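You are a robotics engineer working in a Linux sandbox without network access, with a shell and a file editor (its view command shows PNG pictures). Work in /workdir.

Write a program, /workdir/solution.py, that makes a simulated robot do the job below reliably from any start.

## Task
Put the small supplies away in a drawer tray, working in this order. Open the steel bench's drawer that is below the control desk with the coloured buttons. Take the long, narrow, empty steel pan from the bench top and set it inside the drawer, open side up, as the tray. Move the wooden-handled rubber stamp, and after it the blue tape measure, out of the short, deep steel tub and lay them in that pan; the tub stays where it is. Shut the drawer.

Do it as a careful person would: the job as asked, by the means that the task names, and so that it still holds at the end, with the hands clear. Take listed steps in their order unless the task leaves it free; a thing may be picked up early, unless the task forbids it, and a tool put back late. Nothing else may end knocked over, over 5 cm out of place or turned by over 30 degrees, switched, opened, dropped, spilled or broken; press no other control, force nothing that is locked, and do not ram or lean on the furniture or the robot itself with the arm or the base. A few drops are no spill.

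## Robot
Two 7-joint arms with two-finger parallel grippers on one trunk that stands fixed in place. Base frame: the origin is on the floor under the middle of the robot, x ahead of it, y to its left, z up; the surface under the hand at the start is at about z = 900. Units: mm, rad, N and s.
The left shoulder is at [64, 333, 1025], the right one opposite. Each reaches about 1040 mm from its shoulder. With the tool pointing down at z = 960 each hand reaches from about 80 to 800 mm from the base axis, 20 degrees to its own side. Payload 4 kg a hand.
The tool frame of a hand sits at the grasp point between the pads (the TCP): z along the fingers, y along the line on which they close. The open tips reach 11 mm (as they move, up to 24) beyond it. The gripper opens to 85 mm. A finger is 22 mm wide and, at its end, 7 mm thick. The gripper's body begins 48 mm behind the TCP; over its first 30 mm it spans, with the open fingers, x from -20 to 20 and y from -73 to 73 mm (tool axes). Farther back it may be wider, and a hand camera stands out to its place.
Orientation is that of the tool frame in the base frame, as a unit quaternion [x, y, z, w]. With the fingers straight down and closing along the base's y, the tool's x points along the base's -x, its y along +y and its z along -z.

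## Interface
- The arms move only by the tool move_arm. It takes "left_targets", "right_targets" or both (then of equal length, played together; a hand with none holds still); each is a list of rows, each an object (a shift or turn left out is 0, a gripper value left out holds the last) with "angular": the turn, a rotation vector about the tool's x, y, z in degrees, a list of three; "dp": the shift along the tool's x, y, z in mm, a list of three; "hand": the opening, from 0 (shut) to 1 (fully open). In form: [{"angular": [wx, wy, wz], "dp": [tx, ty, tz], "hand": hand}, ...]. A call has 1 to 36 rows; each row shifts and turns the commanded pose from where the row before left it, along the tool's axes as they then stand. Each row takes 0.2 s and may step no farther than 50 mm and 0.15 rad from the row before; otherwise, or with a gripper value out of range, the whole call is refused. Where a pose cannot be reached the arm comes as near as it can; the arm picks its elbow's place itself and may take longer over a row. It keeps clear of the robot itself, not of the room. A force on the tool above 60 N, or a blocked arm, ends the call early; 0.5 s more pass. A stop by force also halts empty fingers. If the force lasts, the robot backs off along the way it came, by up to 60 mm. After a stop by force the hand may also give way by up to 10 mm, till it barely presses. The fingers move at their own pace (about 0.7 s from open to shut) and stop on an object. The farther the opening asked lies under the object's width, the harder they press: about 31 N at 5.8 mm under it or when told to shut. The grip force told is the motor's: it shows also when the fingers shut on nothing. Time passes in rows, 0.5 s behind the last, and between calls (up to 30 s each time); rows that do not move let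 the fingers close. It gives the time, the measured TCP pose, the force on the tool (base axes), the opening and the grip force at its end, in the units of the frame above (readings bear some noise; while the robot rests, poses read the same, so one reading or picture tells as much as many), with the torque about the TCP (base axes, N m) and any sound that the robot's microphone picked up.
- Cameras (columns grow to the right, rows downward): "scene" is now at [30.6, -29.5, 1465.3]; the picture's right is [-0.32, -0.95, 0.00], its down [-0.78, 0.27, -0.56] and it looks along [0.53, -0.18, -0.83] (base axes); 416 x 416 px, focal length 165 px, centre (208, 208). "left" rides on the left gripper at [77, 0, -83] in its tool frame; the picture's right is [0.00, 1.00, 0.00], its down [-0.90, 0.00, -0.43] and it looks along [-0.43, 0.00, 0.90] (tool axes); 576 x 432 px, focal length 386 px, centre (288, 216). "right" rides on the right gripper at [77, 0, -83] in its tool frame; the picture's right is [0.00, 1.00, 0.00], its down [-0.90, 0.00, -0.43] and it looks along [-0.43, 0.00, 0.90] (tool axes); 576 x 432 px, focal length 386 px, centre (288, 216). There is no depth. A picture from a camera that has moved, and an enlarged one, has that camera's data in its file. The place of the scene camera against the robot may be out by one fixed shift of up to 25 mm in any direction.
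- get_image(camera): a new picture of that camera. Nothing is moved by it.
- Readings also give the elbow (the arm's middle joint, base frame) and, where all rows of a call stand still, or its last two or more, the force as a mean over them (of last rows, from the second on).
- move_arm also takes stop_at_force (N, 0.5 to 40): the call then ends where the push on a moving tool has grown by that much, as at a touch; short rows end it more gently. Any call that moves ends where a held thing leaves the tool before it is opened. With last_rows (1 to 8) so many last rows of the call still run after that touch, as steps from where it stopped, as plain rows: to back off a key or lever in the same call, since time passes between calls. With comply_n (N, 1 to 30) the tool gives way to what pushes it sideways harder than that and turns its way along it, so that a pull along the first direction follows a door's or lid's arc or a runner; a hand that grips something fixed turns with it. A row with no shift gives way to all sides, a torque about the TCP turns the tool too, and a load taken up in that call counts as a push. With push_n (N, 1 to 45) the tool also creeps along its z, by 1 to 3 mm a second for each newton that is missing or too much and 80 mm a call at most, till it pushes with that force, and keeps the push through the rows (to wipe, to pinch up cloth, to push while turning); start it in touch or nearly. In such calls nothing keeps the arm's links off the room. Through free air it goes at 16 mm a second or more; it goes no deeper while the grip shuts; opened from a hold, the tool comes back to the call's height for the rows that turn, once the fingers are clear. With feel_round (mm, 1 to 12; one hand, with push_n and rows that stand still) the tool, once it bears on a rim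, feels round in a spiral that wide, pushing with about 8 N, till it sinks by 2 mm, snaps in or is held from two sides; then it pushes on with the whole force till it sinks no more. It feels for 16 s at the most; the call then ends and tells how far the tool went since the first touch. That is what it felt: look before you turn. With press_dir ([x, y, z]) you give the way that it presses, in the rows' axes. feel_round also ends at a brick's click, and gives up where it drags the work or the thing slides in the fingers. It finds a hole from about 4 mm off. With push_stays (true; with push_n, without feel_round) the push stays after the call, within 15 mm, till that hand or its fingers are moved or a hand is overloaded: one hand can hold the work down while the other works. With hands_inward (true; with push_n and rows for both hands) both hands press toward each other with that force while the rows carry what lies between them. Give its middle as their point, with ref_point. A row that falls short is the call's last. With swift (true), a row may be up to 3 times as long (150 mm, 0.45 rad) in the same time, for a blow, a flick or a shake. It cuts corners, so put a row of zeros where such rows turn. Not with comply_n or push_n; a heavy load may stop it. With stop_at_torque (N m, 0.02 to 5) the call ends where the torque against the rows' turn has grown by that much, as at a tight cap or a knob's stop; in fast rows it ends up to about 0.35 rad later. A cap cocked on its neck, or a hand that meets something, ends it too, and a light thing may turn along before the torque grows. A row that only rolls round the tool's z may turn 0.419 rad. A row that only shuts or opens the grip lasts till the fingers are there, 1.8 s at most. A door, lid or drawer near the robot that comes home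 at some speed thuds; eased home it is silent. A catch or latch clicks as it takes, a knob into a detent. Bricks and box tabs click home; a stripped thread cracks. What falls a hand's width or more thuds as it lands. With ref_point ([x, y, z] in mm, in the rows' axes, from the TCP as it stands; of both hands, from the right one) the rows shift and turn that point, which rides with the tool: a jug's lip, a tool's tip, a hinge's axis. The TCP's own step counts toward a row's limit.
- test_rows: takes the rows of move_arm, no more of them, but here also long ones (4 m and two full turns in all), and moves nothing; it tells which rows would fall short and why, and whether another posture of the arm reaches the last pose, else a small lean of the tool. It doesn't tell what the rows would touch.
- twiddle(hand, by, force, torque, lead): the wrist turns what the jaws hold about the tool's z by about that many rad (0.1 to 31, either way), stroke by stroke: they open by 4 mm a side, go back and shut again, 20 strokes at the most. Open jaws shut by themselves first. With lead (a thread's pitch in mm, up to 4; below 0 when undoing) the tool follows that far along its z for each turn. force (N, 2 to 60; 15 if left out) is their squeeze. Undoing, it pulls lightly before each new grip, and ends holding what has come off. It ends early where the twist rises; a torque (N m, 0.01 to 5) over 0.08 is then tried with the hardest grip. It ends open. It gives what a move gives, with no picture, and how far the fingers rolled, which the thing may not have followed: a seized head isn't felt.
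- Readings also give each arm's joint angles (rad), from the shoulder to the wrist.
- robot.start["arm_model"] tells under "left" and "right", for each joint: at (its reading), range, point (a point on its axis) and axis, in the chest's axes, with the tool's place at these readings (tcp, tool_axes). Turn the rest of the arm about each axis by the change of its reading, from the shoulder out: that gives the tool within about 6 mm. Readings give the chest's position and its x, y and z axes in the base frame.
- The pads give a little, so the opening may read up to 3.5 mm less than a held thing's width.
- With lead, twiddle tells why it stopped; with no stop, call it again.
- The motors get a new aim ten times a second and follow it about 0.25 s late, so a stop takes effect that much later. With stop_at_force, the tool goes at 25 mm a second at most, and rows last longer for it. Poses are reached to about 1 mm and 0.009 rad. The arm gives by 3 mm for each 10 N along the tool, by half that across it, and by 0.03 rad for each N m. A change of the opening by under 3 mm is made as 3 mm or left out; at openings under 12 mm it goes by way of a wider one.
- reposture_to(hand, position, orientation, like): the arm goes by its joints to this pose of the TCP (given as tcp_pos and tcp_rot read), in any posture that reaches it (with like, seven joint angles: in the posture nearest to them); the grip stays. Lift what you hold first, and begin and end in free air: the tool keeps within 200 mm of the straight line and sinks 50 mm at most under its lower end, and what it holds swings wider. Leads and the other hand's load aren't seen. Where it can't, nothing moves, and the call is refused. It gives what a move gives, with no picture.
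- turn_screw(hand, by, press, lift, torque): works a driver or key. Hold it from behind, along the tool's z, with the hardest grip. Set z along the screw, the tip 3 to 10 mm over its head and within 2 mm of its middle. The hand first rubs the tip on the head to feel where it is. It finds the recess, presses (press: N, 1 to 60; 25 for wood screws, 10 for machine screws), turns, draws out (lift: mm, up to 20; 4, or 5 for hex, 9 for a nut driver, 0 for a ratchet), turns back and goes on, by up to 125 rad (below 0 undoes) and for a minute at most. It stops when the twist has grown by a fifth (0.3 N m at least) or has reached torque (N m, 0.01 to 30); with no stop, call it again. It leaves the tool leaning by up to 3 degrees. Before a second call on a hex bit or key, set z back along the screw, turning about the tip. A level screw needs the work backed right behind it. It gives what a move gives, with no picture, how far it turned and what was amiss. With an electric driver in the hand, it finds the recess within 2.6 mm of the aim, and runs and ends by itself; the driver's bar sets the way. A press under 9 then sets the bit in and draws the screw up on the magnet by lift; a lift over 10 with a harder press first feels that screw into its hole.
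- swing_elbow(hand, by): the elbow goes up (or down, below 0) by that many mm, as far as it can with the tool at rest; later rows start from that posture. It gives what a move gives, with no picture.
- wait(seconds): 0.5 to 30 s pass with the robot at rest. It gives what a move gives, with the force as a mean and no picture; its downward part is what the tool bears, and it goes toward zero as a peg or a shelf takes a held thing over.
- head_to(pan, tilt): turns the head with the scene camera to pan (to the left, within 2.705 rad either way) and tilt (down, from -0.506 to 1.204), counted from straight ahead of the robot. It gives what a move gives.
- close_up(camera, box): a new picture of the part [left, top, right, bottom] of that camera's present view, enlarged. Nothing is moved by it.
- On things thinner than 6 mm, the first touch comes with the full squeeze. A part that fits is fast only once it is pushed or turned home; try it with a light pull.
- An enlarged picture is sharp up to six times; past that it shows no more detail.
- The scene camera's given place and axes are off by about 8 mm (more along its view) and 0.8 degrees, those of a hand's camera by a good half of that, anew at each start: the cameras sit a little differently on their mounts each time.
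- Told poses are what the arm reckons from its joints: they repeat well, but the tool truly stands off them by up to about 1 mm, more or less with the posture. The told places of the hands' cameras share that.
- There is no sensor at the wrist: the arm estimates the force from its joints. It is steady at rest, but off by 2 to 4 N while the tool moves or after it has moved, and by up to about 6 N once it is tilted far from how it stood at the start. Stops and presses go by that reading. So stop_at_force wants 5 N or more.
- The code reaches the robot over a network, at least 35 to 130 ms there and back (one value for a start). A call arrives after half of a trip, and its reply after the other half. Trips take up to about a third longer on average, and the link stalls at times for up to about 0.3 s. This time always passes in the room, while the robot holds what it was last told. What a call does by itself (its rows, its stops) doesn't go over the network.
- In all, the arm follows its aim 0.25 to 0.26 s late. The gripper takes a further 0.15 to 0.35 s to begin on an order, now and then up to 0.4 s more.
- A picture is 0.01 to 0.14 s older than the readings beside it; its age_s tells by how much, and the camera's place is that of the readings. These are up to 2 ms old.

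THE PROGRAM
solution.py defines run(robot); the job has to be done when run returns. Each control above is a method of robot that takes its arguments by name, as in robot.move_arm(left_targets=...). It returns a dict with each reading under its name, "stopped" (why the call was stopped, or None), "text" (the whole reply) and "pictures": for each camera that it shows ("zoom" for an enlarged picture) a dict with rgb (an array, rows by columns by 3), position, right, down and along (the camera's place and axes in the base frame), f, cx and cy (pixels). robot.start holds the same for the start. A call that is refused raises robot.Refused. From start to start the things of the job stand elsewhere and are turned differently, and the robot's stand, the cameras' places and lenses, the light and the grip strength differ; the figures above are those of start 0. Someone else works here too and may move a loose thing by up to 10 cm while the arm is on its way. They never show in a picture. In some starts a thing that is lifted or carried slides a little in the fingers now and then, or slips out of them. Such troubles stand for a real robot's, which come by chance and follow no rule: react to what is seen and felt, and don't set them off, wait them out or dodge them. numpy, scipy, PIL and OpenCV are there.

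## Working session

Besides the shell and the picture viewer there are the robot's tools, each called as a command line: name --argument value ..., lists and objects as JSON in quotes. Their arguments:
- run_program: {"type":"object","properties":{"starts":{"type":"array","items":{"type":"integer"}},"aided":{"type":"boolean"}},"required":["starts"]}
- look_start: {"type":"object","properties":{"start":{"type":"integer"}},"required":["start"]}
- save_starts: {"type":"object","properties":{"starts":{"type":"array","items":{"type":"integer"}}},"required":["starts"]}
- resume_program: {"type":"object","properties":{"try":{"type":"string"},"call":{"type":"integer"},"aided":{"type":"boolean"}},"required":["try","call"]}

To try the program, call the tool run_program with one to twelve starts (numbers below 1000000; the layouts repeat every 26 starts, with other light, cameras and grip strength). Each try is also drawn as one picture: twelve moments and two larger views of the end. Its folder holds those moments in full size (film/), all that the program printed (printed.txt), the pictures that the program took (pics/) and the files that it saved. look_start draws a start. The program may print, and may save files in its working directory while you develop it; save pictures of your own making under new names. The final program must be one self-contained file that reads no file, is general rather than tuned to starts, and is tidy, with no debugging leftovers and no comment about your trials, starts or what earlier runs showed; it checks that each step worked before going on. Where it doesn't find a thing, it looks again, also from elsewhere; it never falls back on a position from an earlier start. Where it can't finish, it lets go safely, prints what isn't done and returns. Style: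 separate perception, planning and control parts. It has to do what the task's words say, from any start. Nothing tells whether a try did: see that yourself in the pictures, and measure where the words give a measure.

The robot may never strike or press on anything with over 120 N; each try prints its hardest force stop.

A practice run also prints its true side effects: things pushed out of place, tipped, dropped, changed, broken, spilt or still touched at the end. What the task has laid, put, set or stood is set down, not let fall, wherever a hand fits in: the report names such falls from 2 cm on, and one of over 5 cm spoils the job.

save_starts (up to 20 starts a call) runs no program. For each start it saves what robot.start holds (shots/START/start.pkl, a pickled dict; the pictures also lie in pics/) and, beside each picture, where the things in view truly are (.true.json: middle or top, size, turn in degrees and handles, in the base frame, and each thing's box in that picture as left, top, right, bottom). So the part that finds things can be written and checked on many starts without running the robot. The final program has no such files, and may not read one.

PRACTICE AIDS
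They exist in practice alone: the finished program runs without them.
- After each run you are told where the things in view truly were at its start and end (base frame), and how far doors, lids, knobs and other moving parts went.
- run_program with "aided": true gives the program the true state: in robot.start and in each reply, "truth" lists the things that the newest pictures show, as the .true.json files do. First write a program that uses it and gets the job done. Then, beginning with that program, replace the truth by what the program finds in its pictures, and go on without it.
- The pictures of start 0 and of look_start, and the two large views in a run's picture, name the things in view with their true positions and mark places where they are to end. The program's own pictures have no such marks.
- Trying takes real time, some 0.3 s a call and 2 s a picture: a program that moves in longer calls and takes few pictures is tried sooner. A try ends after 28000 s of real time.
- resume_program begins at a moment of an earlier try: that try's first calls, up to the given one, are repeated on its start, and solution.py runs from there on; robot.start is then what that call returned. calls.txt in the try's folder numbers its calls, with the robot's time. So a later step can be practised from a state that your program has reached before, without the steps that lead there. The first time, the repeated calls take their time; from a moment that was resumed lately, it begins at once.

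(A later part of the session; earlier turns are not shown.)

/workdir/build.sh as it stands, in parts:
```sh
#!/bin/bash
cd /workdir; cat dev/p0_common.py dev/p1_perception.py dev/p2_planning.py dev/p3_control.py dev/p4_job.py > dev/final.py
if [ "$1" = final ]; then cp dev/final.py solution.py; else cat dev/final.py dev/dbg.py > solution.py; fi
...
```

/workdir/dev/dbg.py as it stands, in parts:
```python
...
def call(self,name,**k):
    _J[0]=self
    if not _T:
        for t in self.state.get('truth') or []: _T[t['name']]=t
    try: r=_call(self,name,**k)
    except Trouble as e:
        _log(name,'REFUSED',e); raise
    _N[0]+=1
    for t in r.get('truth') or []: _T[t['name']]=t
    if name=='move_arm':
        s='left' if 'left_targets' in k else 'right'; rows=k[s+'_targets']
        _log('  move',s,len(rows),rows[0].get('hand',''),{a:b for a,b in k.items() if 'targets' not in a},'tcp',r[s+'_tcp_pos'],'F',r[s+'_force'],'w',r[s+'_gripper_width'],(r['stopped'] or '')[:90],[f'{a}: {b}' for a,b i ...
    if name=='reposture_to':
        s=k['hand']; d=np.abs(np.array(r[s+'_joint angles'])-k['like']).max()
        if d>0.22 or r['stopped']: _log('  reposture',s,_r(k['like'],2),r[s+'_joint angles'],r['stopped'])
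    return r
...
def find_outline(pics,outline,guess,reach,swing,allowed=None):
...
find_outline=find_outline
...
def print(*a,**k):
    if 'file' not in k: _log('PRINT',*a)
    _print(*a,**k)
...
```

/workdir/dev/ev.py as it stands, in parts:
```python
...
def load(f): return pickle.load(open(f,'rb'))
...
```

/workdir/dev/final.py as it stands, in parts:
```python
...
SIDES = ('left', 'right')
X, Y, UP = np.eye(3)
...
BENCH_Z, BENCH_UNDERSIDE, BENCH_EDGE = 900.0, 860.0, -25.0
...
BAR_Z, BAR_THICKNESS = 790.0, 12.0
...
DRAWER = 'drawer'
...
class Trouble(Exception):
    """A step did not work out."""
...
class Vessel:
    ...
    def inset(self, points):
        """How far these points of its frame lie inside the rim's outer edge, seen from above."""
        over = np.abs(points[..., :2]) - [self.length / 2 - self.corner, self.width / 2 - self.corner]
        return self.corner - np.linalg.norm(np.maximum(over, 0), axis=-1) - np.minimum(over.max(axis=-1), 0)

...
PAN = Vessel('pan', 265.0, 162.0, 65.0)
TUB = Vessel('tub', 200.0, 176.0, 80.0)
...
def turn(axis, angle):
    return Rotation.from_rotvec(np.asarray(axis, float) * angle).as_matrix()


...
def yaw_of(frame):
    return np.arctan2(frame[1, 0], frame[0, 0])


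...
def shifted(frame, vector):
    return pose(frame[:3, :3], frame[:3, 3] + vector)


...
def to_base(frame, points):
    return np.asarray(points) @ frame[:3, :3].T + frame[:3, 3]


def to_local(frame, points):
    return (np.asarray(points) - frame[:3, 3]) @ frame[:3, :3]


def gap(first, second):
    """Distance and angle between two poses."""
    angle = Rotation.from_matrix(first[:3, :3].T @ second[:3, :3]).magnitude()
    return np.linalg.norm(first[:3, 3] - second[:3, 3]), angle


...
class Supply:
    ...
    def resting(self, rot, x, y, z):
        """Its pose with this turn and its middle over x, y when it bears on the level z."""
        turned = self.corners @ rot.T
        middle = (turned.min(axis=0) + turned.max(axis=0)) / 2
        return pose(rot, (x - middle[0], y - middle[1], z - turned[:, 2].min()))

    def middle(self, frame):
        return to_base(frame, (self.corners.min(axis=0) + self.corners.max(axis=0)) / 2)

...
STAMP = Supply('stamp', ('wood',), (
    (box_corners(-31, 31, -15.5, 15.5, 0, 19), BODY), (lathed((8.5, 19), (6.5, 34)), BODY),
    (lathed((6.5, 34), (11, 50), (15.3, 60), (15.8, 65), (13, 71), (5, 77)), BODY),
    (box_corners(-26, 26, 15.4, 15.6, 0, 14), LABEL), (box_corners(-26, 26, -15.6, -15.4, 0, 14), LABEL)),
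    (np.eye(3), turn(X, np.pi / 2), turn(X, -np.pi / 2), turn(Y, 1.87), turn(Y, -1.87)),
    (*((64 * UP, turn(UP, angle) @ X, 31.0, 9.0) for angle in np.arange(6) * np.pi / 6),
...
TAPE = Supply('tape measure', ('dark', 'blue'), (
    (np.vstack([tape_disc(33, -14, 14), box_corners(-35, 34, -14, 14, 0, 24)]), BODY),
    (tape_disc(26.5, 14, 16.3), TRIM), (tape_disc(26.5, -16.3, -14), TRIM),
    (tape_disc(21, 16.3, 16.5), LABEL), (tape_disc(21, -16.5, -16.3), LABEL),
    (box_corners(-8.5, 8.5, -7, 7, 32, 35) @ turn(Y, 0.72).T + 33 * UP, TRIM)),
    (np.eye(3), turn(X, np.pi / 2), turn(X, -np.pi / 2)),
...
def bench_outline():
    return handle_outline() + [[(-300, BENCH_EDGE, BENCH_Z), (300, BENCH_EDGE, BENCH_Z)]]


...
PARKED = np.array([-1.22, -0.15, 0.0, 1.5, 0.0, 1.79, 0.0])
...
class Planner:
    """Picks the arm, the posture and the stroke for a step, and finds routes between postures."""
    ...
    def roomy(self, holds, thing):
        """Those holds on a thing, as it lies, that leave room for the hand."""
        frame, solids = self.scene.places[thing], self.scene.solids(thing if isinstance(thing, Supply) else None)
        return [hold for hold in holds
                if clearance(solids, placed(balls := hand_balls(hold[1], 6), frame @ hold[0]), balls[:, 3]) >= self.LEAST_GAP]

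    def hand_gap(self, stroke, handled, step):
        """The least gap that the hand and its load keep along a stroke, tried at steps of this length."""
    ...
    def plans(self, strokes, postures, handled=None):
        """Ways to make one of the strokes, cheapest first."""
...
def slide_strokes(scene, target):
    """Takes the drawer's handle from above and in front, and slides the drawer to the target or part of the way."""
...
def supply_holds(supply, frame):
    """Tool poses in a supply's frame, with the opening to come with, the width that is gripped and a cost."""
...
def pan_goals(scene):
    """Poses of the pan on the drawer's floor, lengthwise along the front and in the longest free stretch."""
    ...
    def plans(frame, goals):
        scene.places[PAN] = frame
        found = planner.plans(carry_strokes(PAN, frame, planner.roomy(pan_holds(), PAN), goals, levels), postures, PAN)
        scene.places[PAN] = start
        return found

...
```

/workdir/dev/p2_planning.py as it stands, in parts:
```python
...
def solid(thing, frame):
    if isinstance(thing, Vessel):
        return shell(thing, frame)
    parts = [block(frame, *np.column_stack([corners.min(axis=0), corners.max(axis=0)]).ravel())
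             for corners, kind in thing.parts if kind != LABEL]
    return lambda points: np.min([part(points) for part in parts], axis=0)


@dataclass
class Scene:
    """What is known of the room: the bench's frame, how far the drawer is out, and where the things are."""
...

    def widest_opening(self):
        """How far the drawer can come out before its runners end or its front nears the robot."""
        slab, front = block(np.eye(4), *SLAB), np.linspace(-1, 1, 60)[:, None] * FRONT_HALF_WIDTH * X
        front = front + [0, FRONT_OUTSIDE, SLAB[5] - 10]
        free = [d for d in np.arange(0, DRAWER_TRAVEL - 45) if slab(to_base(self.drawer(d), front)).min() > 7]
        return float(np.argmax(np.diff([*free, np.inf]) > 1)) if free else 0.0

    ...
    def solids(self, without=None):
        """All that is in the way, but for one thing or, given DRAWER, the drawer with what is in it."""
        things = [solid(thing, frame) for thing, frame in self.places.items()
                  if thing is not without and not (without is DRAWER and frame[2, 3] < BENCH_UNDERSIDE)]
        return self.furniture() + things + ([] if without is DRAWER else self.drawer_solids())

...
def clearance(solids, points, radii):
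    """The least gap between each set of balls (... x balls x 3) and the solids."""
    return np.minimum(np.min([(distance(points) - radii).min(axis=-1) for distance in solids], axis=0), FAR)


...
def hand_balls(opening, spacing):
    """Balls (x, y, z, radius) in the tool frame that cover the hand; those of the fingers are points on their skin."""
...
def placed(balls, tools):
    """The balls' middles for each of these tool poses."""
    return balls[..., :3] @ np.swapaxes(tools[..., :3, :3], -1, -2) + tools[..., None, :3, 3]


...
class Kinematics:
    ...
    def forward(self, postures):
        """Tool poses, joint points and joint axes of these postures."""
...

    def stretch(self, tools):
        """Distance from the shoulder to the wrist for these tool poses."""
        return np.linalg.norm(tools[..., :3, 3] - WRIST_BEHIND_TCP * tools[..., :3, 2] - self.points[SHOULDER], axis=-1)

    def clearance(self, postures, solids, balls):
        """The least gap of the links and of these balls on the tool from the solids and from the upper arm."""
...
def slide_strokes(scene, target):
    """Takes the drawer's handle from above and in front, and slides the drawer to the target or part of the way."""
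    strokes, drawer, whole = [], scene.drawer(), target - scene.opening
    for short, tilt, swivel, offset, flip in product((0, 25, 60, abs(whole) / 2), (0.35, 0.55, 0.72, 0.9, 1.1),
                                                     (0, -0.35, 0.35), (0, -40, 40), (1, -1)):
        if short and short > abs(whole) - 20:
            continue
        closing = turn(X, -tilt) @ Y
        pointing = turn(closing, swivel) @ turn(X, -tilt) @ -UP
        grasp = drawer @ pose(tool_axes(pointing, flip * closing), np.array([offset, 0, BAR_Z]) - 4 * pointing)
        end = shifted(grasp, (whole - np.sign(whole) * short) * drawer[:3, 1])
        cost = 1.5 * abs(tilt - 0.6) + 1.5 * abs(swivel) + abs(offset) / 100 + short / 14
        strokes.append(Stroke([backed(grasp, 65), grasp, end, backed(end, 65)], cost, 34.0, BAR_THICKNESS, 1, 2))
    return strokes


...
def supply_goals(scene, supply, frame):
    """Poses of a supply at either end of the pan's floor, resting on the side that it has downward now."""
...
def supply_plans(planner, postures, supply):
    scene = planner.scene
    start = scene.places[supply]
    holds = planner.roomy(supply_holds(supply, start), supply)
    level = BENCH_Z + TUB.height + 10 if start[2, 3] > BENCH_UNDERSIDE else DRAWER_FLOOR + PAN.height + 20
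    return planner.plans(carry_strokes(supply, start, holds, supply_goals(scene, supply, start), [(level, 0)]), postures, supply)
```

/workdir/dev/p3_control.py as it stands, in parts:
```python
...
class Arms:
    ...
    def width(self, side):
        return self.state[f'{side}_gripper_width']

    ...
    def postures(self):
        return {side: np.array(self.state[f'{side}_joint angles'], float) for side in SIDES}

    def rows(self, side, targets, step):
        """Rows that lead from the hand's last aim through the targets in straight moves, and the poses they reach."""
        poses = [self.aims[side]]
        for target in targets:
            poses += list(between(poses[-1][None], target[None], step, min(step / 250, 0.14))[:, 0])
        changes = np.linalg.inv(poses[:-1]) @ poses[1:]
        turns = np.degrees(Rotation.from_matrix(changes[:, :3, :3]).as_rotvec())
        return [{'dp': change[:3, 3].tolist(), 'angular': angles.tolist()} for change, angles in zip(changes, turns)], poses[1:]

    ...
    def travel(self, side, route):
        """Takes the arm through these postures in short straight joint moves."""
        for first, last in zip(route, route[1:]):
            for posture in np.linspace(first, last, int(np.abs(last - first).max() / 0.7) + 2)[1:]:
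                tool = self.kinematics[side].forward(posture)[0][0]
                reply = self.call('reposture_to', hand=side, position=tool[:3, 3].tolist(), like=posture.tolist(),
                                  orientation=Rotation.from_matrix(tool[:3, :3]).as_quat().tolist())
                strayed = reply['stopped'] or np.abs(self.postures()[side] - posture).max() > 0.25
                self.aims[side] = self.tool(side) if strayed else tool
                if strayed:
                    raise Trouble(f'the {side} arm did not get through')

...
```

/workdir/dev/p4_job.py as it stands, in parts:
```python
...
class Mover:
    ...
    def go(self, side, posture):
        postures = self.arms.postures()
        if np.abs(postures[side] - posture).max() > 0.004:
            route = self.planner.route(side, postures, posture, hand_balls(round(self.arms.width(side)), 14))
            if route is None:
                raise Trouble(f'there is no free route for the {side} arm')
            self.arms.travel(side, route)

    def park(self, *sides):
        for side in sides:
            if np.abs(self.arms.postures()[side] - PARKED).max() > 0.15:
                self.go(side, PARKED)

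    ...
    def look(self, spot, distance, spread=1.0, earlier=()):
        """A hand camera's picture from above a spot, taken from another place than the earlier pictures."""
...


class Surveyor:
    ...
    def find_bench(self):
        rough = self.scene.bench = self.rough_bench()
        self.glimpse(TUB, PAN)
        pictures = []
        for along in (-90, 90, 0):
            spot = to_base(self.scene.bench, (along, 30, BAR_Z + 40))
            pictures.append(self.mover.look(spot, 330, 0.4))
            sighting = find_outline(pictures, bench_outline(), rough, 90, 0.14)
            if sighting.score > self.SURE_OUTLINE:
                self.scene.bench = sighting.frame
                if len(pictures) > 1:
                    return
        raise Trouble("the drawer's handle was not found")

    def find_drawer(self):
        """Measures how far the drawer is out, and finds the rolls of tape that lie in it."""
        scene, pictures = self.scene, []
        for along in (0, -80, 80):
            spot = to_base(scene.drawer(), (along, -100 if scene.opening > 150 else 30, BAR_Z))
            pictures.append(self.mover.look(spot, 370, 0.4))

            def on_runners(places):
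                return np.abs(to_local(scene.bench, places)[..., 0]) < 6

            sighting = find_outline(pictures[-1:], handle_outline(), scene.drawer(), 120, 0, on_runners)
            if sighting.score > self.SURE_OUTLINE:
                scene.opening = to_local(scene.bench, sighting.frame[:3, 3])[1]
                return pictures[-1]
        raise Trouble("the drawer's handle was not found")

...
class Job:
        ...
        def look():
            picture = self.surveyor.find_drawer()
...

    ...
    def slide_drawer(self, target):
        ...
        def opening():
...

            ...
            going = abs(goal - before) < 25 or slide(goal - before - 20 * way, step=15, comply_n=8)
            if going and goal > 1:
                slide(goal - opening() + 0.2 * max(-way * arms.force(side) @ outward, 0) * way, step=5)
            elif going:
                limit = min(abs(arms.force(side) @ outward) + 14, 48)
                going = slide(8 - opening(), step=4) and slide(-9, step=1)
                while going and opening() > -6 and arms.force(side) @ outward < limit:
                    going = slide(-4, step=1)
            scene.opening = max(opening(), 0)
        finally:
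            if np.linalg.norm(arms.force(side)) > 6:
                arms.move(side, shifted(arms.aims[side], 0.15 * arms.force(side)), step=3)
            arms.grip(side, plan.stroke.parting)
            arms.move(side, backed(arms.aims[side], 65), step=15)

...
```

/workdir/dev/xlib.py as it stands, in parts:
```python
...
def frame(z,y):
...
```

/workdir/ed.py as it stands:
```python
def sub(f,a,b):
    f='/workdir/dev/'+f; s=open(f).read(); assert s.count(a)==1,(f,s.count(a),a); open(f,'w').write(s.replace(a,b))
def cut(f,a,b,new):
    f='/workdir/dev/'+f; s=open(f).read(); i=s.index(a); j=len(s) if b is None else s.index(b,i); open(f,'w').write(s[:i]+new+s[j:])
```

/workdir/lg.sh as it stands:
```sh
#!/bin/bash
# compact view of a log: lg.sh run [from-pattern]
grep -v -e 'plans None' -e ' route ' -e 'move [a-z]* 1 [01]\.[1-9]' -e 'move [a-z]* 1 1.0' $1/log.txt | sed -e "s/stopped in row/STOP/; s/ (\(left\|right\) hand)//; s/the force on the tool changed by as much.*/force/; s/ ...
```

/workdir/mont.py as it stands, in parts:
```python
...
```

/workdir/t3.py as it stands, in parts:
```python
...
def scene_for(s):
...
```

```bash
cd /workdir && echo "== 2"; cat runs/013_start2/log.txt | cut -c1-300; echo "== 7"; cat runs/013_start7/log.txt | cut -c1-220; echo "== 6"; ./lg.sh runs/013_start6 230 | tail -32
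```

```text
== 2
[   6.4 #3]   reposture left [-0.39, 0.0, -0.12, 1.43, 0.02, 1.71, 1.23] [-0.122, -0.003, 0.148, 1.436, 0.019, 1.71, 1.23] None
[   6.4 #3] PRINT Stopped, as the left arm did not get through. Not done: open the drawer, set the pan in the drawer, lay the stamp in the pan, lay the tape measure in the pan, shut the drawer.
== 7
[   0.0 #2] desk 1 ([592.3, -154.7], np.float64(46.3))
[  24.2 #14] outline tub [3] score 0.60 [870.6, -98.9, 900.0]  2.0s
[  24.2 #14] outline pan [3] score 0.60 [654.9, -260.2, 900.0] err [16.9, 13.8, 0.5] yaw 0.6 tilt 0/0 2.3s
[  24.2 #14] plans None 272 18 right cost 0.49 (0.00) [-0.62, 0.14, -0.74, 1.83, -0.24, 0.87, 0.81] grip [485.0, -223.0, 1052.0] tilt 25 w 0.0 end [485.0, -223.0, 1052.0] gap 60.0 0.1s
[  33.2 #17] outline bench [4] score 0.23 [570.3, -200.9, 0.0] err [-58.4, -19.2] yaw -7.47 now 0.0 0.6s
[  33.2 #17] plans None 272 20 right cost 0.31 (0.00) [-0.08, 0.5, -0.62, 1.38, 0.16, 0.93, 0.29] grip [609.0, -93.0, 1052.0] tilt 25 w 0.0 end [609.0, -93.0, 1052.0] gap 60.0 0.1s
[  36.2 #19] outline bench [4, 5] score 0.38 [598.0, -150.6, 0.0] err [-3.3, -3.3] yaw 0.35 now 0.0 0.6s
[  36.2 #19] plans None 272 20 right cost 0.16 (0.00) [-0.33, 0.32, -0.7, 1.64, 0.0, 0.86, 0.48] grip [547.0, -158.0, 1052.0] tilt 25 w 0.0 end [547.0, -158.0, 1052.0] gap 60.0 0.1s
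[  38.4 #21] outline bench [4, 5, 6] score 0.36 [597.2, -150.1, 0.0] err [-3.4, -2.3] yaw 0.41 now 0.0 0.7s
[  38.4 #21] PRINT Stopped, as the drawer's handle was not found. Not done: open the drawer, set the pan in the drawer, lay the stamp in the pan, lay the tape measure in the pan, shut the drawer.
== 6
[ 224.3 #112]   move left 6  tcp [494.1, -118.7, 1034.2] F [1.2, -0.8, -2.7] w 71.2  
[ 235.4 #113]   move left 9  {sf: 7} tcp [494.6, -119.0, 783.0] F [0.7, -0.8, -0.9] w 71.2 STOP 9: force
[ 238.9 #115]   move left 8  tcp [492.3, -119.1, 878.1] F [1.1, 0.1, 0.4] w 84.8  
[ 240.9 #117] outline pan [24] score 0.88 [456.2, -82.3, 735.0] err [-0.8, -0.3, 0.5] yaw 0.2 tilt 0/0 1.1s
[ 240.9 #117] find tape measure [24] score 0.72 [493.2, -119.3, 772.0] err [-0.8, -0.3, 0.0] yaw 0.9 tilt 0/1 0.5s
[ 244.1 #119] find tape measure [24, 25] score 0.73 [493.2, -119.8, 772.0] err [-0.8, -0.8, 0.0] yaw -0.6 tilt 0/1 1.0s
[ 244.1 #119] plans drawer 360 13 left cost 3.09 (2.26) grip [338.0, -215.0, 793.0] tilt 32 w 12.0 end [561.0, 6.0, 793.0] gap 11.2 0.7s
[ 255.6 #124]   move left 3  {sf: 12} tcp [338.7, -215.0, 793.5] F [0.8, -1.0, 1.2] w 33.5  
[ 256.9 #125]   move left 1 0.0 tcp [338.3, -214.3, 793.4] F [0.8, -1.1, 0.9] w 11.5  
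[ 261.5 #126]   move left 20  {'comply_n': 8} tcp [538.5, -14.2, 793.0] F [-11.4, -6.3, 2.3] w 11.5  
[ 263.4 #127]   move left 7  tcp [561.0, 8.3, 793.1] F [-12.5, -6.6, 2.7] w 11.5  
[ 264.2 #128]   move left 1  tcp [561.0, 8.3, 793.1] F [-10.6, -6.0, 2.4] w 11.5  
[ 267.5 #130]   move left 5  tcp [543.6, -9.6, 849.1] F [-0.4, -0.5, 0.2] w 32.5  
[ 271.6 #133] outline handle [26] score 0.75 [595.4, -13.0, 0.0] err [0.5, -8.1] yaw -0.87 now 22.2 0.1s
[ 271.6 #133] plans drawer 90 NONE 0.2s
[ 271.6 #133] PRINT Trying again, as it is out of reach or hemmed in.
[ 272.9 #135] outline handle [27] score 0.63 [590.7, -17.4, 0.0] err [0.7, -1.7] yaw -0.83 now 22.2 0.1s
[ 272.9 #135] plans drawer 90 NONE 0.2s
[ 272.9 #135] PRINT Trying again, as it is out of reach or hemmed in.
[ 274.3 #137] outline handle [28] score 0.77 [595.3, -13.8, 0.0] err [-0.1, -7.4] yaw -0.73 now 22.2 0.1s
[ 274.3 #137] plans drawer 90 NONE 0.2s
[ 274.3 #137] PRINT Trying again, as it is out of reach or hemmed in.
[ 275.7 #139] outline handle [29] score 0.59 [591.3, -17.6, 0.0] err [0.1, -2.0] yaw -0.83 now 22.2 0.1s
[ 275.7 #139] plans drawer 90 NONE 0.2s
[ 275.7 #139] PRINT Trying again, as it is out of reach or hemmed in.
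[ 277.0 #141] outline handle [30] score 0.79 [595.7, -13.7, 0.0] err [-0.3, -7.7] yaw -0.50 now 22.2 0.1s
[ 277.0 #141] plans drawer 90 NONE 0.2s
[ 277.0 #141] PRINT Trying again, as it is out of reach or hemmed in.
[ 278.5 #143] outline handle [31] score 0.60 [591.8, -18.0, 0.0] err [-0.6, -2.0] yaw -0.71 now 22.2 0.1s
[ 278.5 #143] PRINT Stopped, as it is out of reach or hemmed in. Not done: shut the drawer.
[ 285.9 #146]   reposture left [-0.436, 0.0, 0.295, 1.459, 0.065, 1.604, -0.215] None
[ 285.9 #146] PRINT The arms are not parked, as the left arm did not get through.
```

```bash
cd /workdir && ./lg.sh runs/013_start4 200 | tail -48
```

```text
[ 174.2 #89]   move right 6  tcp [493.7, -12.6, 1063.8] F [2.8, 0.7, 0.4] w 31.2  
[ 185.3 #90]   move right 9  {sf: 7} tcp [494.6, -12.4, 812.8] F [0.0, 0.4, 3.0] w 30.8 STOP 9: force
[ 188.8 #92]   move right 8  tcp [463.9, -3.7, 895.3] F [0.3, 1.5, 0.6] w 47.2  
[ 194.5 #96] outline pan [17] score 0.98 [530.6, 24.4, 735.0] err [-1.4, -0.6, -0.5] yaw 0.6 tilt 0/0 1.1s
[ 194.5 #96] find stamp [17] score 0.79 [494.6, -13.6, 777.5] err [-0.4, 0.4, -0.5] yaw 0.8 tilt 0/0 0.5s
[ 198.0 #98] find stamp [17, 18] score 0.79 [493.6, -13.6, 777.5] err [-1.4, 0.4, -0.5] yaw 0.0 tilt 0/0 1.0s
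[ 203.6 #101] outline tub [19] score 0.93 [811.8, -77.4, 900.0] err [-1.2, 0.6, 0.0] yaw 0.1 tilt 0/0 0.8s
[ 203.6 #101] find tape measure [19] score 0.71 [787.3, -52.4, 937.0] err [-0.7, 0.6, 0.0] yaw 0.4 tilt 0/1 0.5s
[ 206.3 #103] find tape measure [19, 20] score 0.71 [787.3, -51.9, 937.0] err [-0.7, 1.1, 0.0] yaw -0.4 tilt 0/1 1.1s
[ 206.3 #103] plans tape measure 1638 14 right cost 6.19 (3.16) grip [787.0, -52.0, 976.0] tilt 34 w 32.5 end [567.0, 61.0, 811.0] gap 1.8 0.8s
[ 220.3 #110] follow tape measure [21] score 0.67 [0.0, -2.0, 0.0] err [-0.7, -0.9, 0.0] yaw -0.4 tilt 0/1
[ 222.9 #111]   move right 2  {sf: 9} tcp [764.7, -74.3, 1020.5] F [0.5, 2.4, 2.2] w 40.8  
[ 222.9 #112] follow tape measure [22] score 0.65 [0.0, -2.0, 0.0] err [-0.7, -0.9, 0.0] yaw -0.4 tilt 0/1
[ 225.9 #113]   move right 2  {sf: 9} tcp [786.6, -52.2, 975.8] F [2.0, -0.9, 2.3] w 40.8  
[ 227.4 #114]   move right 1 0.0 tcp [787.1, -52.2, 976.5] F [1.2, -1.7, 2.2] w 32.0  
[ 228.9 #115]   move right 8  tcp [786.4, -52.3, 1034.0] F [1.8, 0.8, 1.4] w 0.0 STOP 6: the held thing left the tool; the commanded pose is now the 
[ 229.9 #116]   move right 1  tcp [786.5, -52.5, 1061.8] F [0.6, 0.4, 2.6] w 0.0  
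[ 229.9 #116] PRINT Trying again, as the tape measure slipped out.
[ 230.8 #117]   move right 1 0.0 tcp [786.3, -52.6, 1061.9] F [0.1, 0.2, 1.2] w 0.0  
[ 234.1 #120] outline tub [23] score 0.89 [811.2, -78.8, 900.0] err [-1.8, -0.8, 0.0] yaw 0.3 tilt 0/0 0.9s
[ 234.1 #120] find tape measure [23] score 0.61 [785.7, -37.8, 937.0] err [-0.3, -0.8, 0.0] yaw 3.4 tilt 0/1 0.5s
[ 236.9 #122] find tape measure [23, 24] score 0.60 [786.2, -37.3, 937.0] err [0.2, -0.3, 0.0] yaw 2.6 tilt 0/1 1.1s
[ 236.9 #122] plans tape measure 0 NONE 0.0s
[ 236.9 #122] PRINT Trying again, as it is out of reach or hemmed in.
[ 240.5 #124] outline tub [25] score 0.89 [811.4, -78.8, 900.0] err [-1.6, -0.8, 0.0] yaw 0.3 tilt 0/0 0.8s
[ 240.5 #124] find tape measure [25] score 0.61 [785.4, -37.8, 937.0] err [-0.6, -0.8, 0.0] yaw 1.1 tilt 0/1 0.5s
[ 244.0 #126] find tape measure [25, 26] score 0.60 [785.9, -38.3, 937.0] err [-0.1, -1.3, 0.0] yaw 1.1 tilt 0/1 1.0s
[ 244.0 #126] plans tape measure 234 NONE 0.0s
[ 244.0 #126] PRINT Trying again, as it is out of reach or hemmed in.
[ 247.4 #128] outline tub [27] score 0.89 [811.3, -78.8, 900.0] err [-1.7, -0.8, 0.0] yaw 0.3 tilt 0/0 0.8s
[ 247.4 #128] find tape measure [27] score 0.61 [785.8, -38.3, 937.0] err [-0.2, -1.3, 0.0] yaw 1.1 tilt 0/1 0.5s
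[ 250.1 #130] find tape measure [27, 28] score 0.60 [785.8, -37.3, 937.0] err [-0.2, -0.3, 0.0] yaw 1.0 tilt 0/1 1.1s
[ 250.1 #130] plans tape measure 126 NONE 0.0s
[ 250.1 #130] PRINT Trying again, as it is out of reach or hemmed in.
[ 253.0 #132] outline tub [29] score 0.90 [811.5, -78.6, 900.0] err [-1.5, -0.6, 0.0] yaw 0.3 tilt 0/0 0.8s
[ 253.0 #132] find tape measure [29] score 0.60 [786.5, -38.6, 937.0] err [0.5, -1.6, 0.0] yaw 1.1 tilt 0/1 0.5s
[ 255.8 #134] find tape measure [29, 30] score 0.59 [786.0, -36.6, 937.0] err [-0.0, 0.4, 0.0] yaw 2.6 tilt 0/1 1.1s
[ 255.8 #134] plans tape measure 0 NONE 0.0s
[ 255.8 #134] PRINT Trying again, as it is out of reach or hemmed in.
[ 258.6 #136] outline tub [31] score 0.89 [811.3, -79.0, 900.0] err [-1.7, -1.0, 0.0] yaw 0.3 tilt 0/0 0.8s
[ 258.6 #136] find tape measure [31] score 0.60 [785.3, -39.0, 937.0] err [-0.7, -2.0, 0.0] yaw -0.9 tilt 0/1 0.5s
[ 261.5 #138] find tape measure [31, 32] score 0.61 [785.8, -38.5, 937.0] err [-0.2, -1.5, 0.0] yaw -0.3 tilt 0/1 1.2s
[ 261.5 #138] plans tape measure 234 NONE 0.0s
[ 261.5 #138] PRINT Trying again, as it is out of reach or hemmed in.
[ 264.3 #140] outline tub [33] score 0.87 [811.1, -78.9, 900.0] err [-1.9, -0.9, 0.0] yaw 0.3 tilt 0/0 0.9s
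[ 264.3 #140] find tape measure [33] score 0.61 [785.6, -37.9, 937.0] err [-0.4, -0.9, 0.0] yaw 2.6 tilt 0/1 0.5s
[ 267.2 #142] find tape measure [33, 34] score 0.60 [785.6, -37.9, 937.0] err [-0.4, -0.9, 0.0] yaw 2.6 tilt 0/1 1.1s
[ 267.2 #142] PRINT Stopped, as it is out of reach or hemmed in. Not done: lay the tape measure in the pan, shut the drawer.
```

```bash
cd /workdir; python3 mont.py v/a.png 3 0.9 runs/013_start7/p04.jpg runs/013_start7/p05.jpg runs/013_start7/p06.jpg; grep -h "outline bench" runs/01[123]*/log.txt | cut -c14-120; grep -h "plans tape" runs/01[123]*/log.txt | grep -v NONE | sed -e 's/\[\(-\?[0-9.]*, \)\{6\}-\?[0-9.]*\] //' | cut -c14-170; ./lg.sh runs/013_start6 200 | grep -n "plans drawer" | head -3
```

```text
utline bench [2] score 0.79 [529.8, -145.5, 0.0] err [1.6, -0.9] yaw -0.23 now 0.0 0.7s
outline bench [2, 3] score 0.81 [528.0, -145.5, 0.0] err [0.4, 0.4] yaw 0.32 now 0.0 0.7s
outline bench [4] score 0.69 [597.0, -146.0, 0.0] err [-0.7, 0.7] yaw -0.07 now 0.0 0.6s
outline bench [4, 5] score 0.77 [597.7, -146.1, 0.0] err [-0.3, 0.1] yaw 0.25 now 0.0 0.6s
outline bench [6] score 0.75 [677.4, -6.5, 0.0] err [-3.5, 1.5] yaw 0.05 now 0.0 0.6s
outline bench [6, 7] score 0.81 [677.4, -5.5, 0.0] err [-2.7, 0.8] yaw -0.12 now 0.0 0.7s
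outline bench [4] score 0.75 [524.4, -145.4, 0.0] err [-2.1, 3.0] yaw 0.54 now 0.0 0.6s
outline bench [4, 5] score 0.75 [526.5, -148.1, 0.0] err [-2.5, -0.4] yaw 0.19 now 0.0 0.7s
outline bench [5] score 0.75 [486.9, -109.6, 0.0] err [-3.3, 3.9] yaw 1.14 now 0.0 0.6s
outline bench [5, 6] score 0.74 [490.9, -111.8, 0.0] err [-2.1, -0.5] yaw 0.02 now 0.0 0.7s
outline bench [4] score 0.77 [563.1, -182.0, 0.0] err [-0.6, -0.8] yaw -0.16 now 0.0 0.6s
outline bench [4, 5] score 0.83 [562.1, -183.2, 0.0] err [-2.2, -0.9] yaw 0.07 now 0.0 0.7s
outline bench [5] score 0.80 [559.3, -109.7, 0.0] err [-2.4, 2.8] yaw 0.88 now 0.0 0.6s
outline bench [5, 6] score 0.83 [561.3, -112.1, 0.0] err [-2.7, -0.3] yaw 0.11 now 0.0 0.7s
outline bench [5] score 0.73 [487.1, -109.8, 0.0] err [-3.3, 3.7] yaw 1.06 now 0.0 0.6s
outline bench [5, 6] score 0.74 [489.7, -111.8, 0.0] err [-2.8, 0.3] yaw -0.18 now 0.0 0.7s
outline bench [6] score 0.76 [607.7, -2.9, 0.0] err [-1.8, -2.0] yaw -0.26 now 0.0 0.6s
outline bench [6, 7] score 0.81 [608.3, -2.7, 0.0] err [-2.2, -2.5] yaw -0.12 now 0.0 0.7s
outline bench [4] score 0.23 [570.3, -200.9, 0.0] err [-58.4, -19.2] yaw -7.47 now 0.0 0.6s
outline bench [4, 5] score 0.38 [598.0, -150.6, 0.0] err [-3.3, -3.3] yaw 0.35 now 0.0 0.6s
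outline bench [4, 5, 6] score 0.36 [597.2, -150.1, 0.0] err [-3.4, -2.3] yaw 0.41 now 0.0 0.7s
outline bench [5] score 0.74 [562.4, -112.8, 0.0] err [-2.4, -1.6] yaw -0.14 now 0.0 0.6s
outline bench [5, 6] score 0.81 [562.2, -112.8, 0.0] err [-2.5, -1.4] yaw 0.04 now 0.0 0.6s
outline bench [4] score 0.75 [563.5, -112.1, 0.0] err [-1.1, -1.8] yaw -0.49 now 0.0 0.6s
outline bench [4, 5] score 0.81 [562.4, -112.6, 0.0] err [-2.3, -1.4] yaw 0.13 now 0.0 0.6s
plans tape measure 1674 13 right cost 5.08 (2.94) grip [752.0, -88.0, 976.0] tilt 26 w 32.5 end [549.0, 29.0, 811.0] gap 2.7 0.9s
plans tape measure 1638 6 right cost 6.48 (3.16) grip [823.0, -86.0, 976.0] tilt 34 w 32.5 end [562.0, -76.0, 811.0] gap 1.6 0.5s
 plans tape measure 1674 20 left cost 2.33 (1.50) grip [619.0, 222.0, 948.0] tilt 14 w 68.0 end [610.0, -41.0, 783.0] gap 7.1 2.4s
plans tape measure 1674 14 right cost 5.03 (2.94) grip [751.0, -89.0, 976.0] tilt 26 w 32.5 end [479.0, -48.0, 811.0] gap 2.8 1.2s
plans tape measure 1674 16 right cost 5.70 (3.16) grip [787.0, -123.0, 976.0] tilt 34 w 32.5 end [543.0, 18.0, 811.0] gap 1.7 1.0s
 plans tape measure 1638 14 right cost 6.19 (3.16) grip [787.0, -52.0, 976.0] tilt 34 w 32.5 end [567.0, 61.0, 811.0] gap 1.8 0.8s
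 plans tape measure 1638 20 left cost 4.64 (1.77) grip [716.0, -53.0, 948.0] tilt 26 w 68.0 end [542.0, 28.0, 783.0] gap 3.3 1.8s
 plans tape measure 1674 40 left cost 1.92 (0.61) grip [527.0, 231.0, 948.0] tilt 0 w 68.0 end [493.0, -119.0, 783.0] gap 7.0 2.9s
plans tape measure 1602 16 right cost 6.58 (3.17) grip [787.0, -53.0, 976.0] tilt 34 w 32.5 end [466.0, 10.0, 811.0] gap 1.6 1.1s
 plans tape measure 1638 16 right cost 6.74 (3.17) grip [788.0, -53.0, 976.0] tilt 34 w 32.5 end [462.0, 12.0, 811.0] gap 1.6 1.2s
7:[  37.5 #21] plans drawer 360 20 right cost 3.13 (1.10) grip [636.0, -34.0, 793.0] tilt 45 w 12.0 end [399.0, -269.0, 793.0] gap 9.6 0.9s
68:[ 244.1 #119] plans drawer 360 13 left cost 3.09 (2.26) grip [338.0, -215.0, 793.0] tilt 32 w 12.0 end [561.0, 6.0, 793.0] gap 11.2 0.7s
76:[ 271.6 #133] plans drawer 90 NONE 0.2s
```

View /workdir/v/a.png

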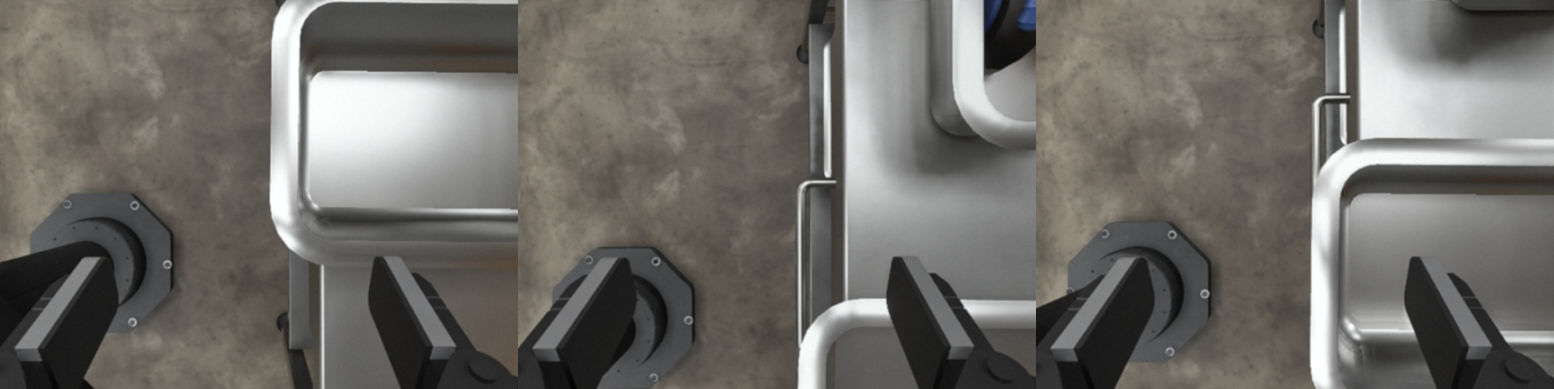

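```bash
cd /workdir && cat > t6.py <<'E'
exec(open('t3.py').read().split("if __name__")[0])
s=6; sc=scene_for(s); st=load(f'/workdir/shots/{s}/start.pkl'); pl=Planner(st,sc); post={x:PARKED for x in SIDES}
sc.rolls=[(-160,-164,760),(-150,-324,783)]
for op in (336,):
    sc.opening=op; sc.places[PAN]=pan_goals(sc)[0][0]; sc.places.pop(STAMP); sc.places.pop(TAPE)
    for p in pl.plans(slide_strokes(sc,0),post,DRAWER)[:5]: print(p.side,round(p.cost,2),round(p.stroke.cost,2),gap(*p.stroke.poses[1:3])[0])
for op in (14,22):
    sc.opening=op; S=slide_strokes(sc,0); print(len(S),sorted(round(pl.hand_gap(s,DRAWER,12),1) for s in S)[-5:])
    keep=sc.places.pop(PAN); print(sorted(round(pl.hand_gap(s,DRAWER,12),1) for s in S)[-5:]); sc.places[PAN]=keep
E
python3 t6.py; python3 mont.py v/a.png 2 0.9 runs/013_start6/p26.jpg runs/013_start6/p27.jpg
```

```text
right 3.33 1.1 336.0
left 3.62 0.47 336.0
left 3.72 2.26 310.99999999999994
right 3.8 1.68 335.99999999999994
right 3.93 1.38 336.0
90 [np.float64(-0.3), np.float64(-0.3), np.float64(-0.3), np.float64(0.5), np.float64(0.5)]
[np.float64(11.2), np.float64(11.2), np.float64(11.2), np.float64(11.2), np.float64(11.2)]
90 [np.float64(-0.6), np.float64(-0.6), np.float64(-0.6), np.float64(-0.6), np.float64(-0.6)]
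[np.float64(11.2), np.float64(11.2), np.float64(11.2), np.float64(11.2), np.float64(11.2)]
```

View /workdir/v/a.png

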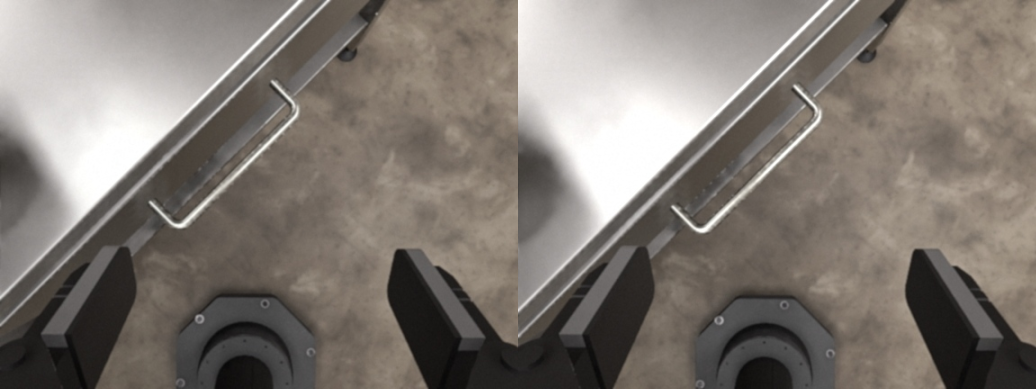

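```bash
cd /workdir && grep -h "plans pan" runs/01[123]*/log.txt | grep -v NONE | sed -e 's/\[\(-\?[0-9.]*, \)\{6\}-\?[0-9.]*\] //' | cut -c14-130 | awk '{print}' | tail -24; cat > e1.py <<'E'
from ed import *
# posture comparison by the places of the joints
sub('p2_planning.py','''    def stretch(self, tools):''','''    def apart(self, first, second):
        """How far any joint or corner of the hand lies between two postures."""
        tools, joints, _ = self.forward(np.array([first, second]))
        points = np.hstack([joints, placed(100 * np.eye(3), tools)])
        return np.linalg.norm(points[0] - points[1], axis=1).max()

    def stretch(self, tools):''')
sub('p3_control.py','''                strayed = reply['stopped'] or np.abs(self.postures()[side] - posture).max() > 0.25
''','''                strayed = reply['stopped'] or self.away_from(side, posture) > 80
''')
sub('p3_control.py','''    def rows(self, side, targets, step):''','''    def away_from(self, side, posture):
        return self.kinematics[side].apart(self.postures()[side], posture)

    def rows(self, side, targets, step):''')
sub('p4_job.py','''        postures = self.arms.postures()
        if np.abs(postures[side] - posture).max() > 0.004:
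            route = self.planner.route(side, postures, posture, hand_balls(round(self.arms.width(side)), 14))
''','''        if self.arms.away_from(side, posture) > 1:
            route = self.planner.route(side, self.arms.postures(), posture, hand_balls(round(self.arms.width(side)), 14))
''')
sub('p4_job.py','''            if np.abs(self.arms.postures()[side] - PARKED).max() > 0.15:''','''            if self.arms.away_from(side, PARKED) > 50:''')
# things ride with the drawer
sub('p2_planning.py','''    def widest_opening(self):''','''    def slide_to(self, opening):
        """Notes how far the drawer is out now; what lies in it goes along."""
        shift, self.opening = (opening - self.opening) * self.bench[:3, 1], opening
        self.places.update({thing: shifted(frame, shift) for thing, frame in self.places.items() if is_low(frame)})

    def widest_opening(self):''')
sub('p2_planning.py','''@dataclass
class Scene:''','''def is_low(frame):
    """Whether a thing in this pose is down in the drawer rather than on the bench."""
    return frame[2, 3] < BENCH_UNDERSIDE


@dataclass
class Scene:''')
sub('p2_planning.py','''not (without is DRAWER and frame[2, 3] < BENCH_UNDERSIDE)]''','''not (without is DRAWER and is_low(frame))]''')
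sub('p4_job.py','''            scene.opening = max(opening(), 0)
''','''            scene.slide_to(max(opening(), 0))
''')
sub('p4_job.py','''                scene.opening = to_local(scene.bench, sighting.frame[:3, 3])[1]
                return pictures[-1]''','''                seen = to_local(scene.bench, sighting.frame[:3, 3])[1]
                if abs(seen - scene.opening) > BAR_THICKNESS:
                    scene.slide_to(seen)
                return pictures[-1]''')
sub('p4_job.py','''        """Measures how far the drawer is out, and finds the rolls of tape that lie in it."""''','''        """Checks how far the drawer is out, and gives the picture; the hand's own measure is the finer one."""''')
sub('p4_job.py','''(along, -100 if scene.opening > 150 else 30, BAR_Z)''','''(along, -100 if scene.opening > 150 else 60, BAR_Z)''')
cut('p4_job.py','''        pictures = []
        for along in (-90, 90, 0):''','''    def find_drawer''','''        pictures = []
        for along, out in ((-90, 100), (90, 100), (0, 150), (0, 30), (-170, 60), (170, 60)):
            picture = self.mover.look(to_base(self.scene.bench, (along, out, BAR_Z + 40)), 330, 0.4)
            if find_outline([picture], bench_outline(), rough, 90, 0.14).score > self.SURE_OUTLINE:
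                pictures.append(picture)
                sighting = find_outline(pictures, bench_outline(), rough, 90, 0.14)
                if len(pictures) > 1 and sighting.score > self.SURE_OUTLINE:
                    self.scene.bench = sighting.frame
                    return
        raise Trouble("the drawer's handle was not found")

''')
sub('p2_planning.py','''abs(offset) / 100 + short / 14''','''abs(offset) / 100 + short / (14 if target else 6)''')
sub('dbg.py',"""'w',r[s+'_gripper_width'],""","""'w',r[s+'_gripper_width'],*(['g',r[s+'_grasp_force']] if rows[0].get('hand')==0 else []),""")
E
python3 e1.py && ./build.sh
cat > t7.py <<'E'
# Monte Carlo: supply at random poses in the tub; usage t7.py seed n mode(up|lie|mid) layouts...
exec(open('t3.py').read().split("if __name__")[0])
rng=np.random.default_rng(int(sys.argv[1])); mode=sys.argv[3]
def sample(sc,sup):
    tub=sc.places[TUB]; own=sc.places.pop(sup); sol=[solid(t,f) for t,f in sc.places.items() if t is not TUB]
    while True:
        if mode=='up': rest=sup.rests[0]; xy=own[:2,3]+rng.normal(size=2)*14; yaw=yaw_of(own)+rng.normal()*0.25
        else: rest=sup.rests[rng.integers(1,3)]; xy=tub[:2,3]+rng.uniform(-60,60,2)*(1 if mode=='lie' else 0.1); yaw=rng.uniform(0,6.283)
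        f=sup.resting(turn(UP,yaw)@rest,*xy,904); P=to_base(f,sup.corners); L=to_local(tub,P)
        if (TUB.inset(L)>26-11.5*(L[:,2]-4)/76).all() and clearance(sol,P,0)>0: return f
for s in map(int,sys.argv[4:]):
  st=load(f'/workdir/shots/{s}/start.pkl')
  for sup in (STAMP,TAPE):
    out=[]; T=0
    for k in range(int(sys.argv[2])):
        sc=scene_for(s); pl=Planner(st,sc); post={x:PARKED for x in SIDES}
        sc.opening=sc.widest_opening(); sc.rolls=[(-160,-164,760),(-150,-324,783)]; sc.places[PAN]=pan_goals(sc)[0][0]
        if sup is TAPE: sc.places[STAMP]=supply_goals(sc,STAMP,sc.places[STAMP])[0][0]
        sc.places[sup]=f=sample(sc,sup); t=time.time(); r=supply_plans(pl,post,sup); T=max(T,time.time()-t)
        m=to_local(sc.places[TUB],sup.middle(f))
        out.append(f'{r[0].side[0]}{r[0].cost:.0f}' if r else f'-({m[0]:.0f},{m[1]:.0f},{np.degrees(yaw_of(f)-yaw_of(sc.bench))%180:.0f})')
    print(s,sup.name[:5],' '.join(out),f'{T:.0f}s',flush=True)
E
(python3 t7.py 1 8 up 4 7 5 20 > v/o1.txt &  python3 t7.py 1 6 mid 4 7 5 20 > v/o2.txt; wait); cat v/o1.txt v/o2.txt
```

```text
plans pan 1296 18 right cost 1.40 (0.53) grip [438.0, -439.0, 937.0] tilt 18 w 13.0 end [429.0, -91.0, 772.0] gap 7.9
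plans pan 936 18 right cost 1.92 (1.20) grip [547.0, -374.0, 937.0] tilt 18 w 13.0 end [554.0, 7.0, 772.0] gap 7.9 1.
plans pan 864 12 left cost 3.62 (2.20) grip [803.0, 7.0, 937.0] tilt 34 w 13.0 end [528.0, -52.0, 772.0] gap 5.2 0.4s
plans pan 1296 6 right cost 4.65 (2.21) grip [826.0, -52.0, 937.0] tilt 34 w 13.0 end [528.0, -52.0, 772.0] gap 5.2 0
plans pan 1296 16 right cost 1.44 (0.47) grip [370.0, -463.0, 937.0] tilt 18 w 13.0 end [434.0, -94.0, 772.0] gap 7.9
plans pan 240 3 right cost 7.99 (2.97) grip [634.0, -256.0, 937.0] tilt 23 w 13.0 end [407.0, -97.0, 772.0] gap 5.9 0
plans pan 1296 9 right cost 1.32 (0.13) grip [392.0, -596.0, 937.0] tilt 18 w 13.0 end [426.0, -101.0, 772.0] gap 7.9
plans pan 1008 19 right cost 1.13 (0.10) grip [495.0, -412.0, 937.0] tilt 18 w 13.0 end [422.0, -35.0, 772.0] gap 7.9
plans pan 240 3 right cost 7.45 (3.42) grip [634.0, -256.0, 937.0] tilt 23 w 13.0 end [418.0, -86.0, 772.0] gap 5.9 0
plans pan 594 6 right cost 4.78 (1.55) grip [446.0, -388.0, 937.0] tilt 23 w 13.0 end [418.0, -86.0, 772.0] gap 5.9 1
plans pan 80 17 right cost 1.31 (0.67) grip [634.0, -256.0, 937.0] tilt 18 w 13.0 end [446.0, -388.0, 937.0] gap 7.9 
plans pan 594 5 right cost 5.24 (1.55) grip [447.0, -388.0, 937.0] tilt 23 w 13.0 end [418.0, -86.0, 772.0] gap 5.9 1
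plans pan 624 19 right cost 3.64 (1.03) grip [689.0, 58.0, 937.0] tilt 18 w 13.0 end [539.0, -165.0, 772.0] gap 4.7 1
plans pan 648 20 right cost 2.42 (1.63) grip [609.0, -278.0, 937.0] tilt 18 w 13.0 end [422.0, -35.0, 772.0] gap 7.9 
plans pan 528 18 right cost 1.74 (0.88) grip [572.0, -285.0, 937.0] tilt 18 w 13.0 end [421.0, -33.0, 772.0] gap 7.9 
1782 solution.py
4 stamp r4 l3 r2 -(4,-38,8) r3 -(7,-41,176) r3 r3 5s
4 tape  -(-2,41,3) r3 r5 r4 r4 r5 r6 -(14,38,5) 2s
7 stamp r3 r4 r2 r3 r3 r3 -(-6,-38,11) -(15,-37,171) 5s
7 tape  -(5,39,7) r6 -(-1,37,160) r6 r5 r5 -(-0,32,12) r6 1s
5 stamp r2 r2 l2 r2 r2 l4 l3 r2 5s
5 tape  -(9,44,177) -(-7,39,179) l4 r5 r4 r1 r3 r2 3s
20 stamp l1 l2 l1 l1 l1 l1 l1 l1 2s
20 tape  l2 l5 l2 l4 -(21,44,175) l2 l4 l3 4s
4 stamp -(-10,-11,64) -(8,-8,114) -(-6,-8,63) -(11,-7,104) -(14,-6,115) -(9,-8,116) 0s
4 tape  -(-0,-1,44) -(1,2,12) -(4,2,82) r5 -(-8,-3,64) -(-5,-2,50) 1s
7 stamp -(9,-7,111) -(-9,-6,74) -(-7,-7,71) -(-11,-7,61) -(-11,-6,64) -(5,-6,112) 0s
7 tape  -(1,5,159) -(0,3,52) -(-8,-4,124) -(-1,-2,30) -(-8,7,102) -(10,-4,97) 0s
5 stamp -(-10,-6,72) -(-8,-10,61) -(-9,-7,75) -(12,-9,102) -(-11,-9,63) -(12,-8,110) 0s
5 tape  -(6,4,115) -(7,6,83) -(-15,0,103) -(-1,-15,19) -(-1,5,177) r5 1s
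20 stamp -(18,-3,111) -(13,-6,110) -(-15,-5,62) -(-12,-7,61) -(6,-7,111) -(-8,-9,65) 0s
20 tape  l3 l3 l3 l3 l5 l3 5s
```

```bash
cd /workdir && cat > t8.py <<'E'
exec(open('t3.py').read().split("if __name__")[0])
s=int(sys.argv[1]); st=load(f'/workdir/shots/{s}/start.pkl')
def case(sup,rest,u,n,yaw,other):
    sc=scene_for(s); pl=Planner(st,sc); post={x:PARKED for x in SIDES}
    sc.opening=sc.widest_opening(); sc.rolls=[(-160,-164,760),(-150,-324,783)]; sc.places[PAN]=pan_goals(sc)[0][0]
    if not other: sc.places.pop(TAPE if sup is STAMP else STAMP)
    xy=to_base(sc.places[TUB],(u,n,0))[:2]
    sc.places[sup]=f=sup.resting(turn(UP,yaw_of(sc.bench)+np.radians(yaw))@sup.rests[rest],*xy,904)
    H=supply_holds(sup,f); R=pl.roomy(H,sup)
    reach=[h for h in R if min(pl.arms[x].stretch(f@h[0]) for x in SIDES)<729]
    lift=[h for h in reach if min(pl.arms[x].stretch(shifted(f@h[0],86*UP)) for x in SIDES)<729]
    r=supply_plans(pl,post,sup)
    print(sup.name,rest,u,n,yaw,'holds',len(H),'roomy',len(R),'reach',len(reach),'lift',len(lift),'plans',len(r),sorted({h[2] for h in lift}))
case(STAMP,0,4,-38,8,1); case(STAMP,1,0,-7,64,1); case(STAMP,1,0,-7,64,0); case(STAMP,1,0,-25,0,1); case(STAMP,1,0,0,0,0);case(STAMP,1,0,0,180,0)
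case(TAPE,0,-2,41,3,0); case(TAPE,1,0,0,44,0); case(TAPE,1,0,0,0,0)
E
python3 t8.py 4; ls v | head -50
```

```text
stamp 0 4 -38 8 holds 864 roomy 278 reach 8 lift 0 plans 0 []
stamp 1 0 -7 64 holds 288 roomy 0 reach 0 lift 0 plans 0 []
stamp 1 0 -7 64 holds 288 roomy 41 reach 24 lift 16 plans 57 [31.0]
stamp 1 0 -25 0 holds 288 roomy 70 reach 0 lift 0 plans 0 []
stamp 1 0 0 0 holds 288 roomy 138 reach 0 lift 0 plans 0 []
stamp 1 0 0 180 holds 288 roomy 138 reach 4 lift 0 plans 0 []
tape measure 0 -2 41 3 holds 288 roomy 70 reach 0 lift 0 plans 0 []
tape measure 1 0 0 44 holds 288 roomy 69 reach 0 lift 0 plans 0 []
tape measure 1 0 0 0 holds 288 roomy 68 reach 0 lift 0 plans 0 []
a.png
b.png
fing.pkl
o1.txt
o2.txt
xs.pkl
```

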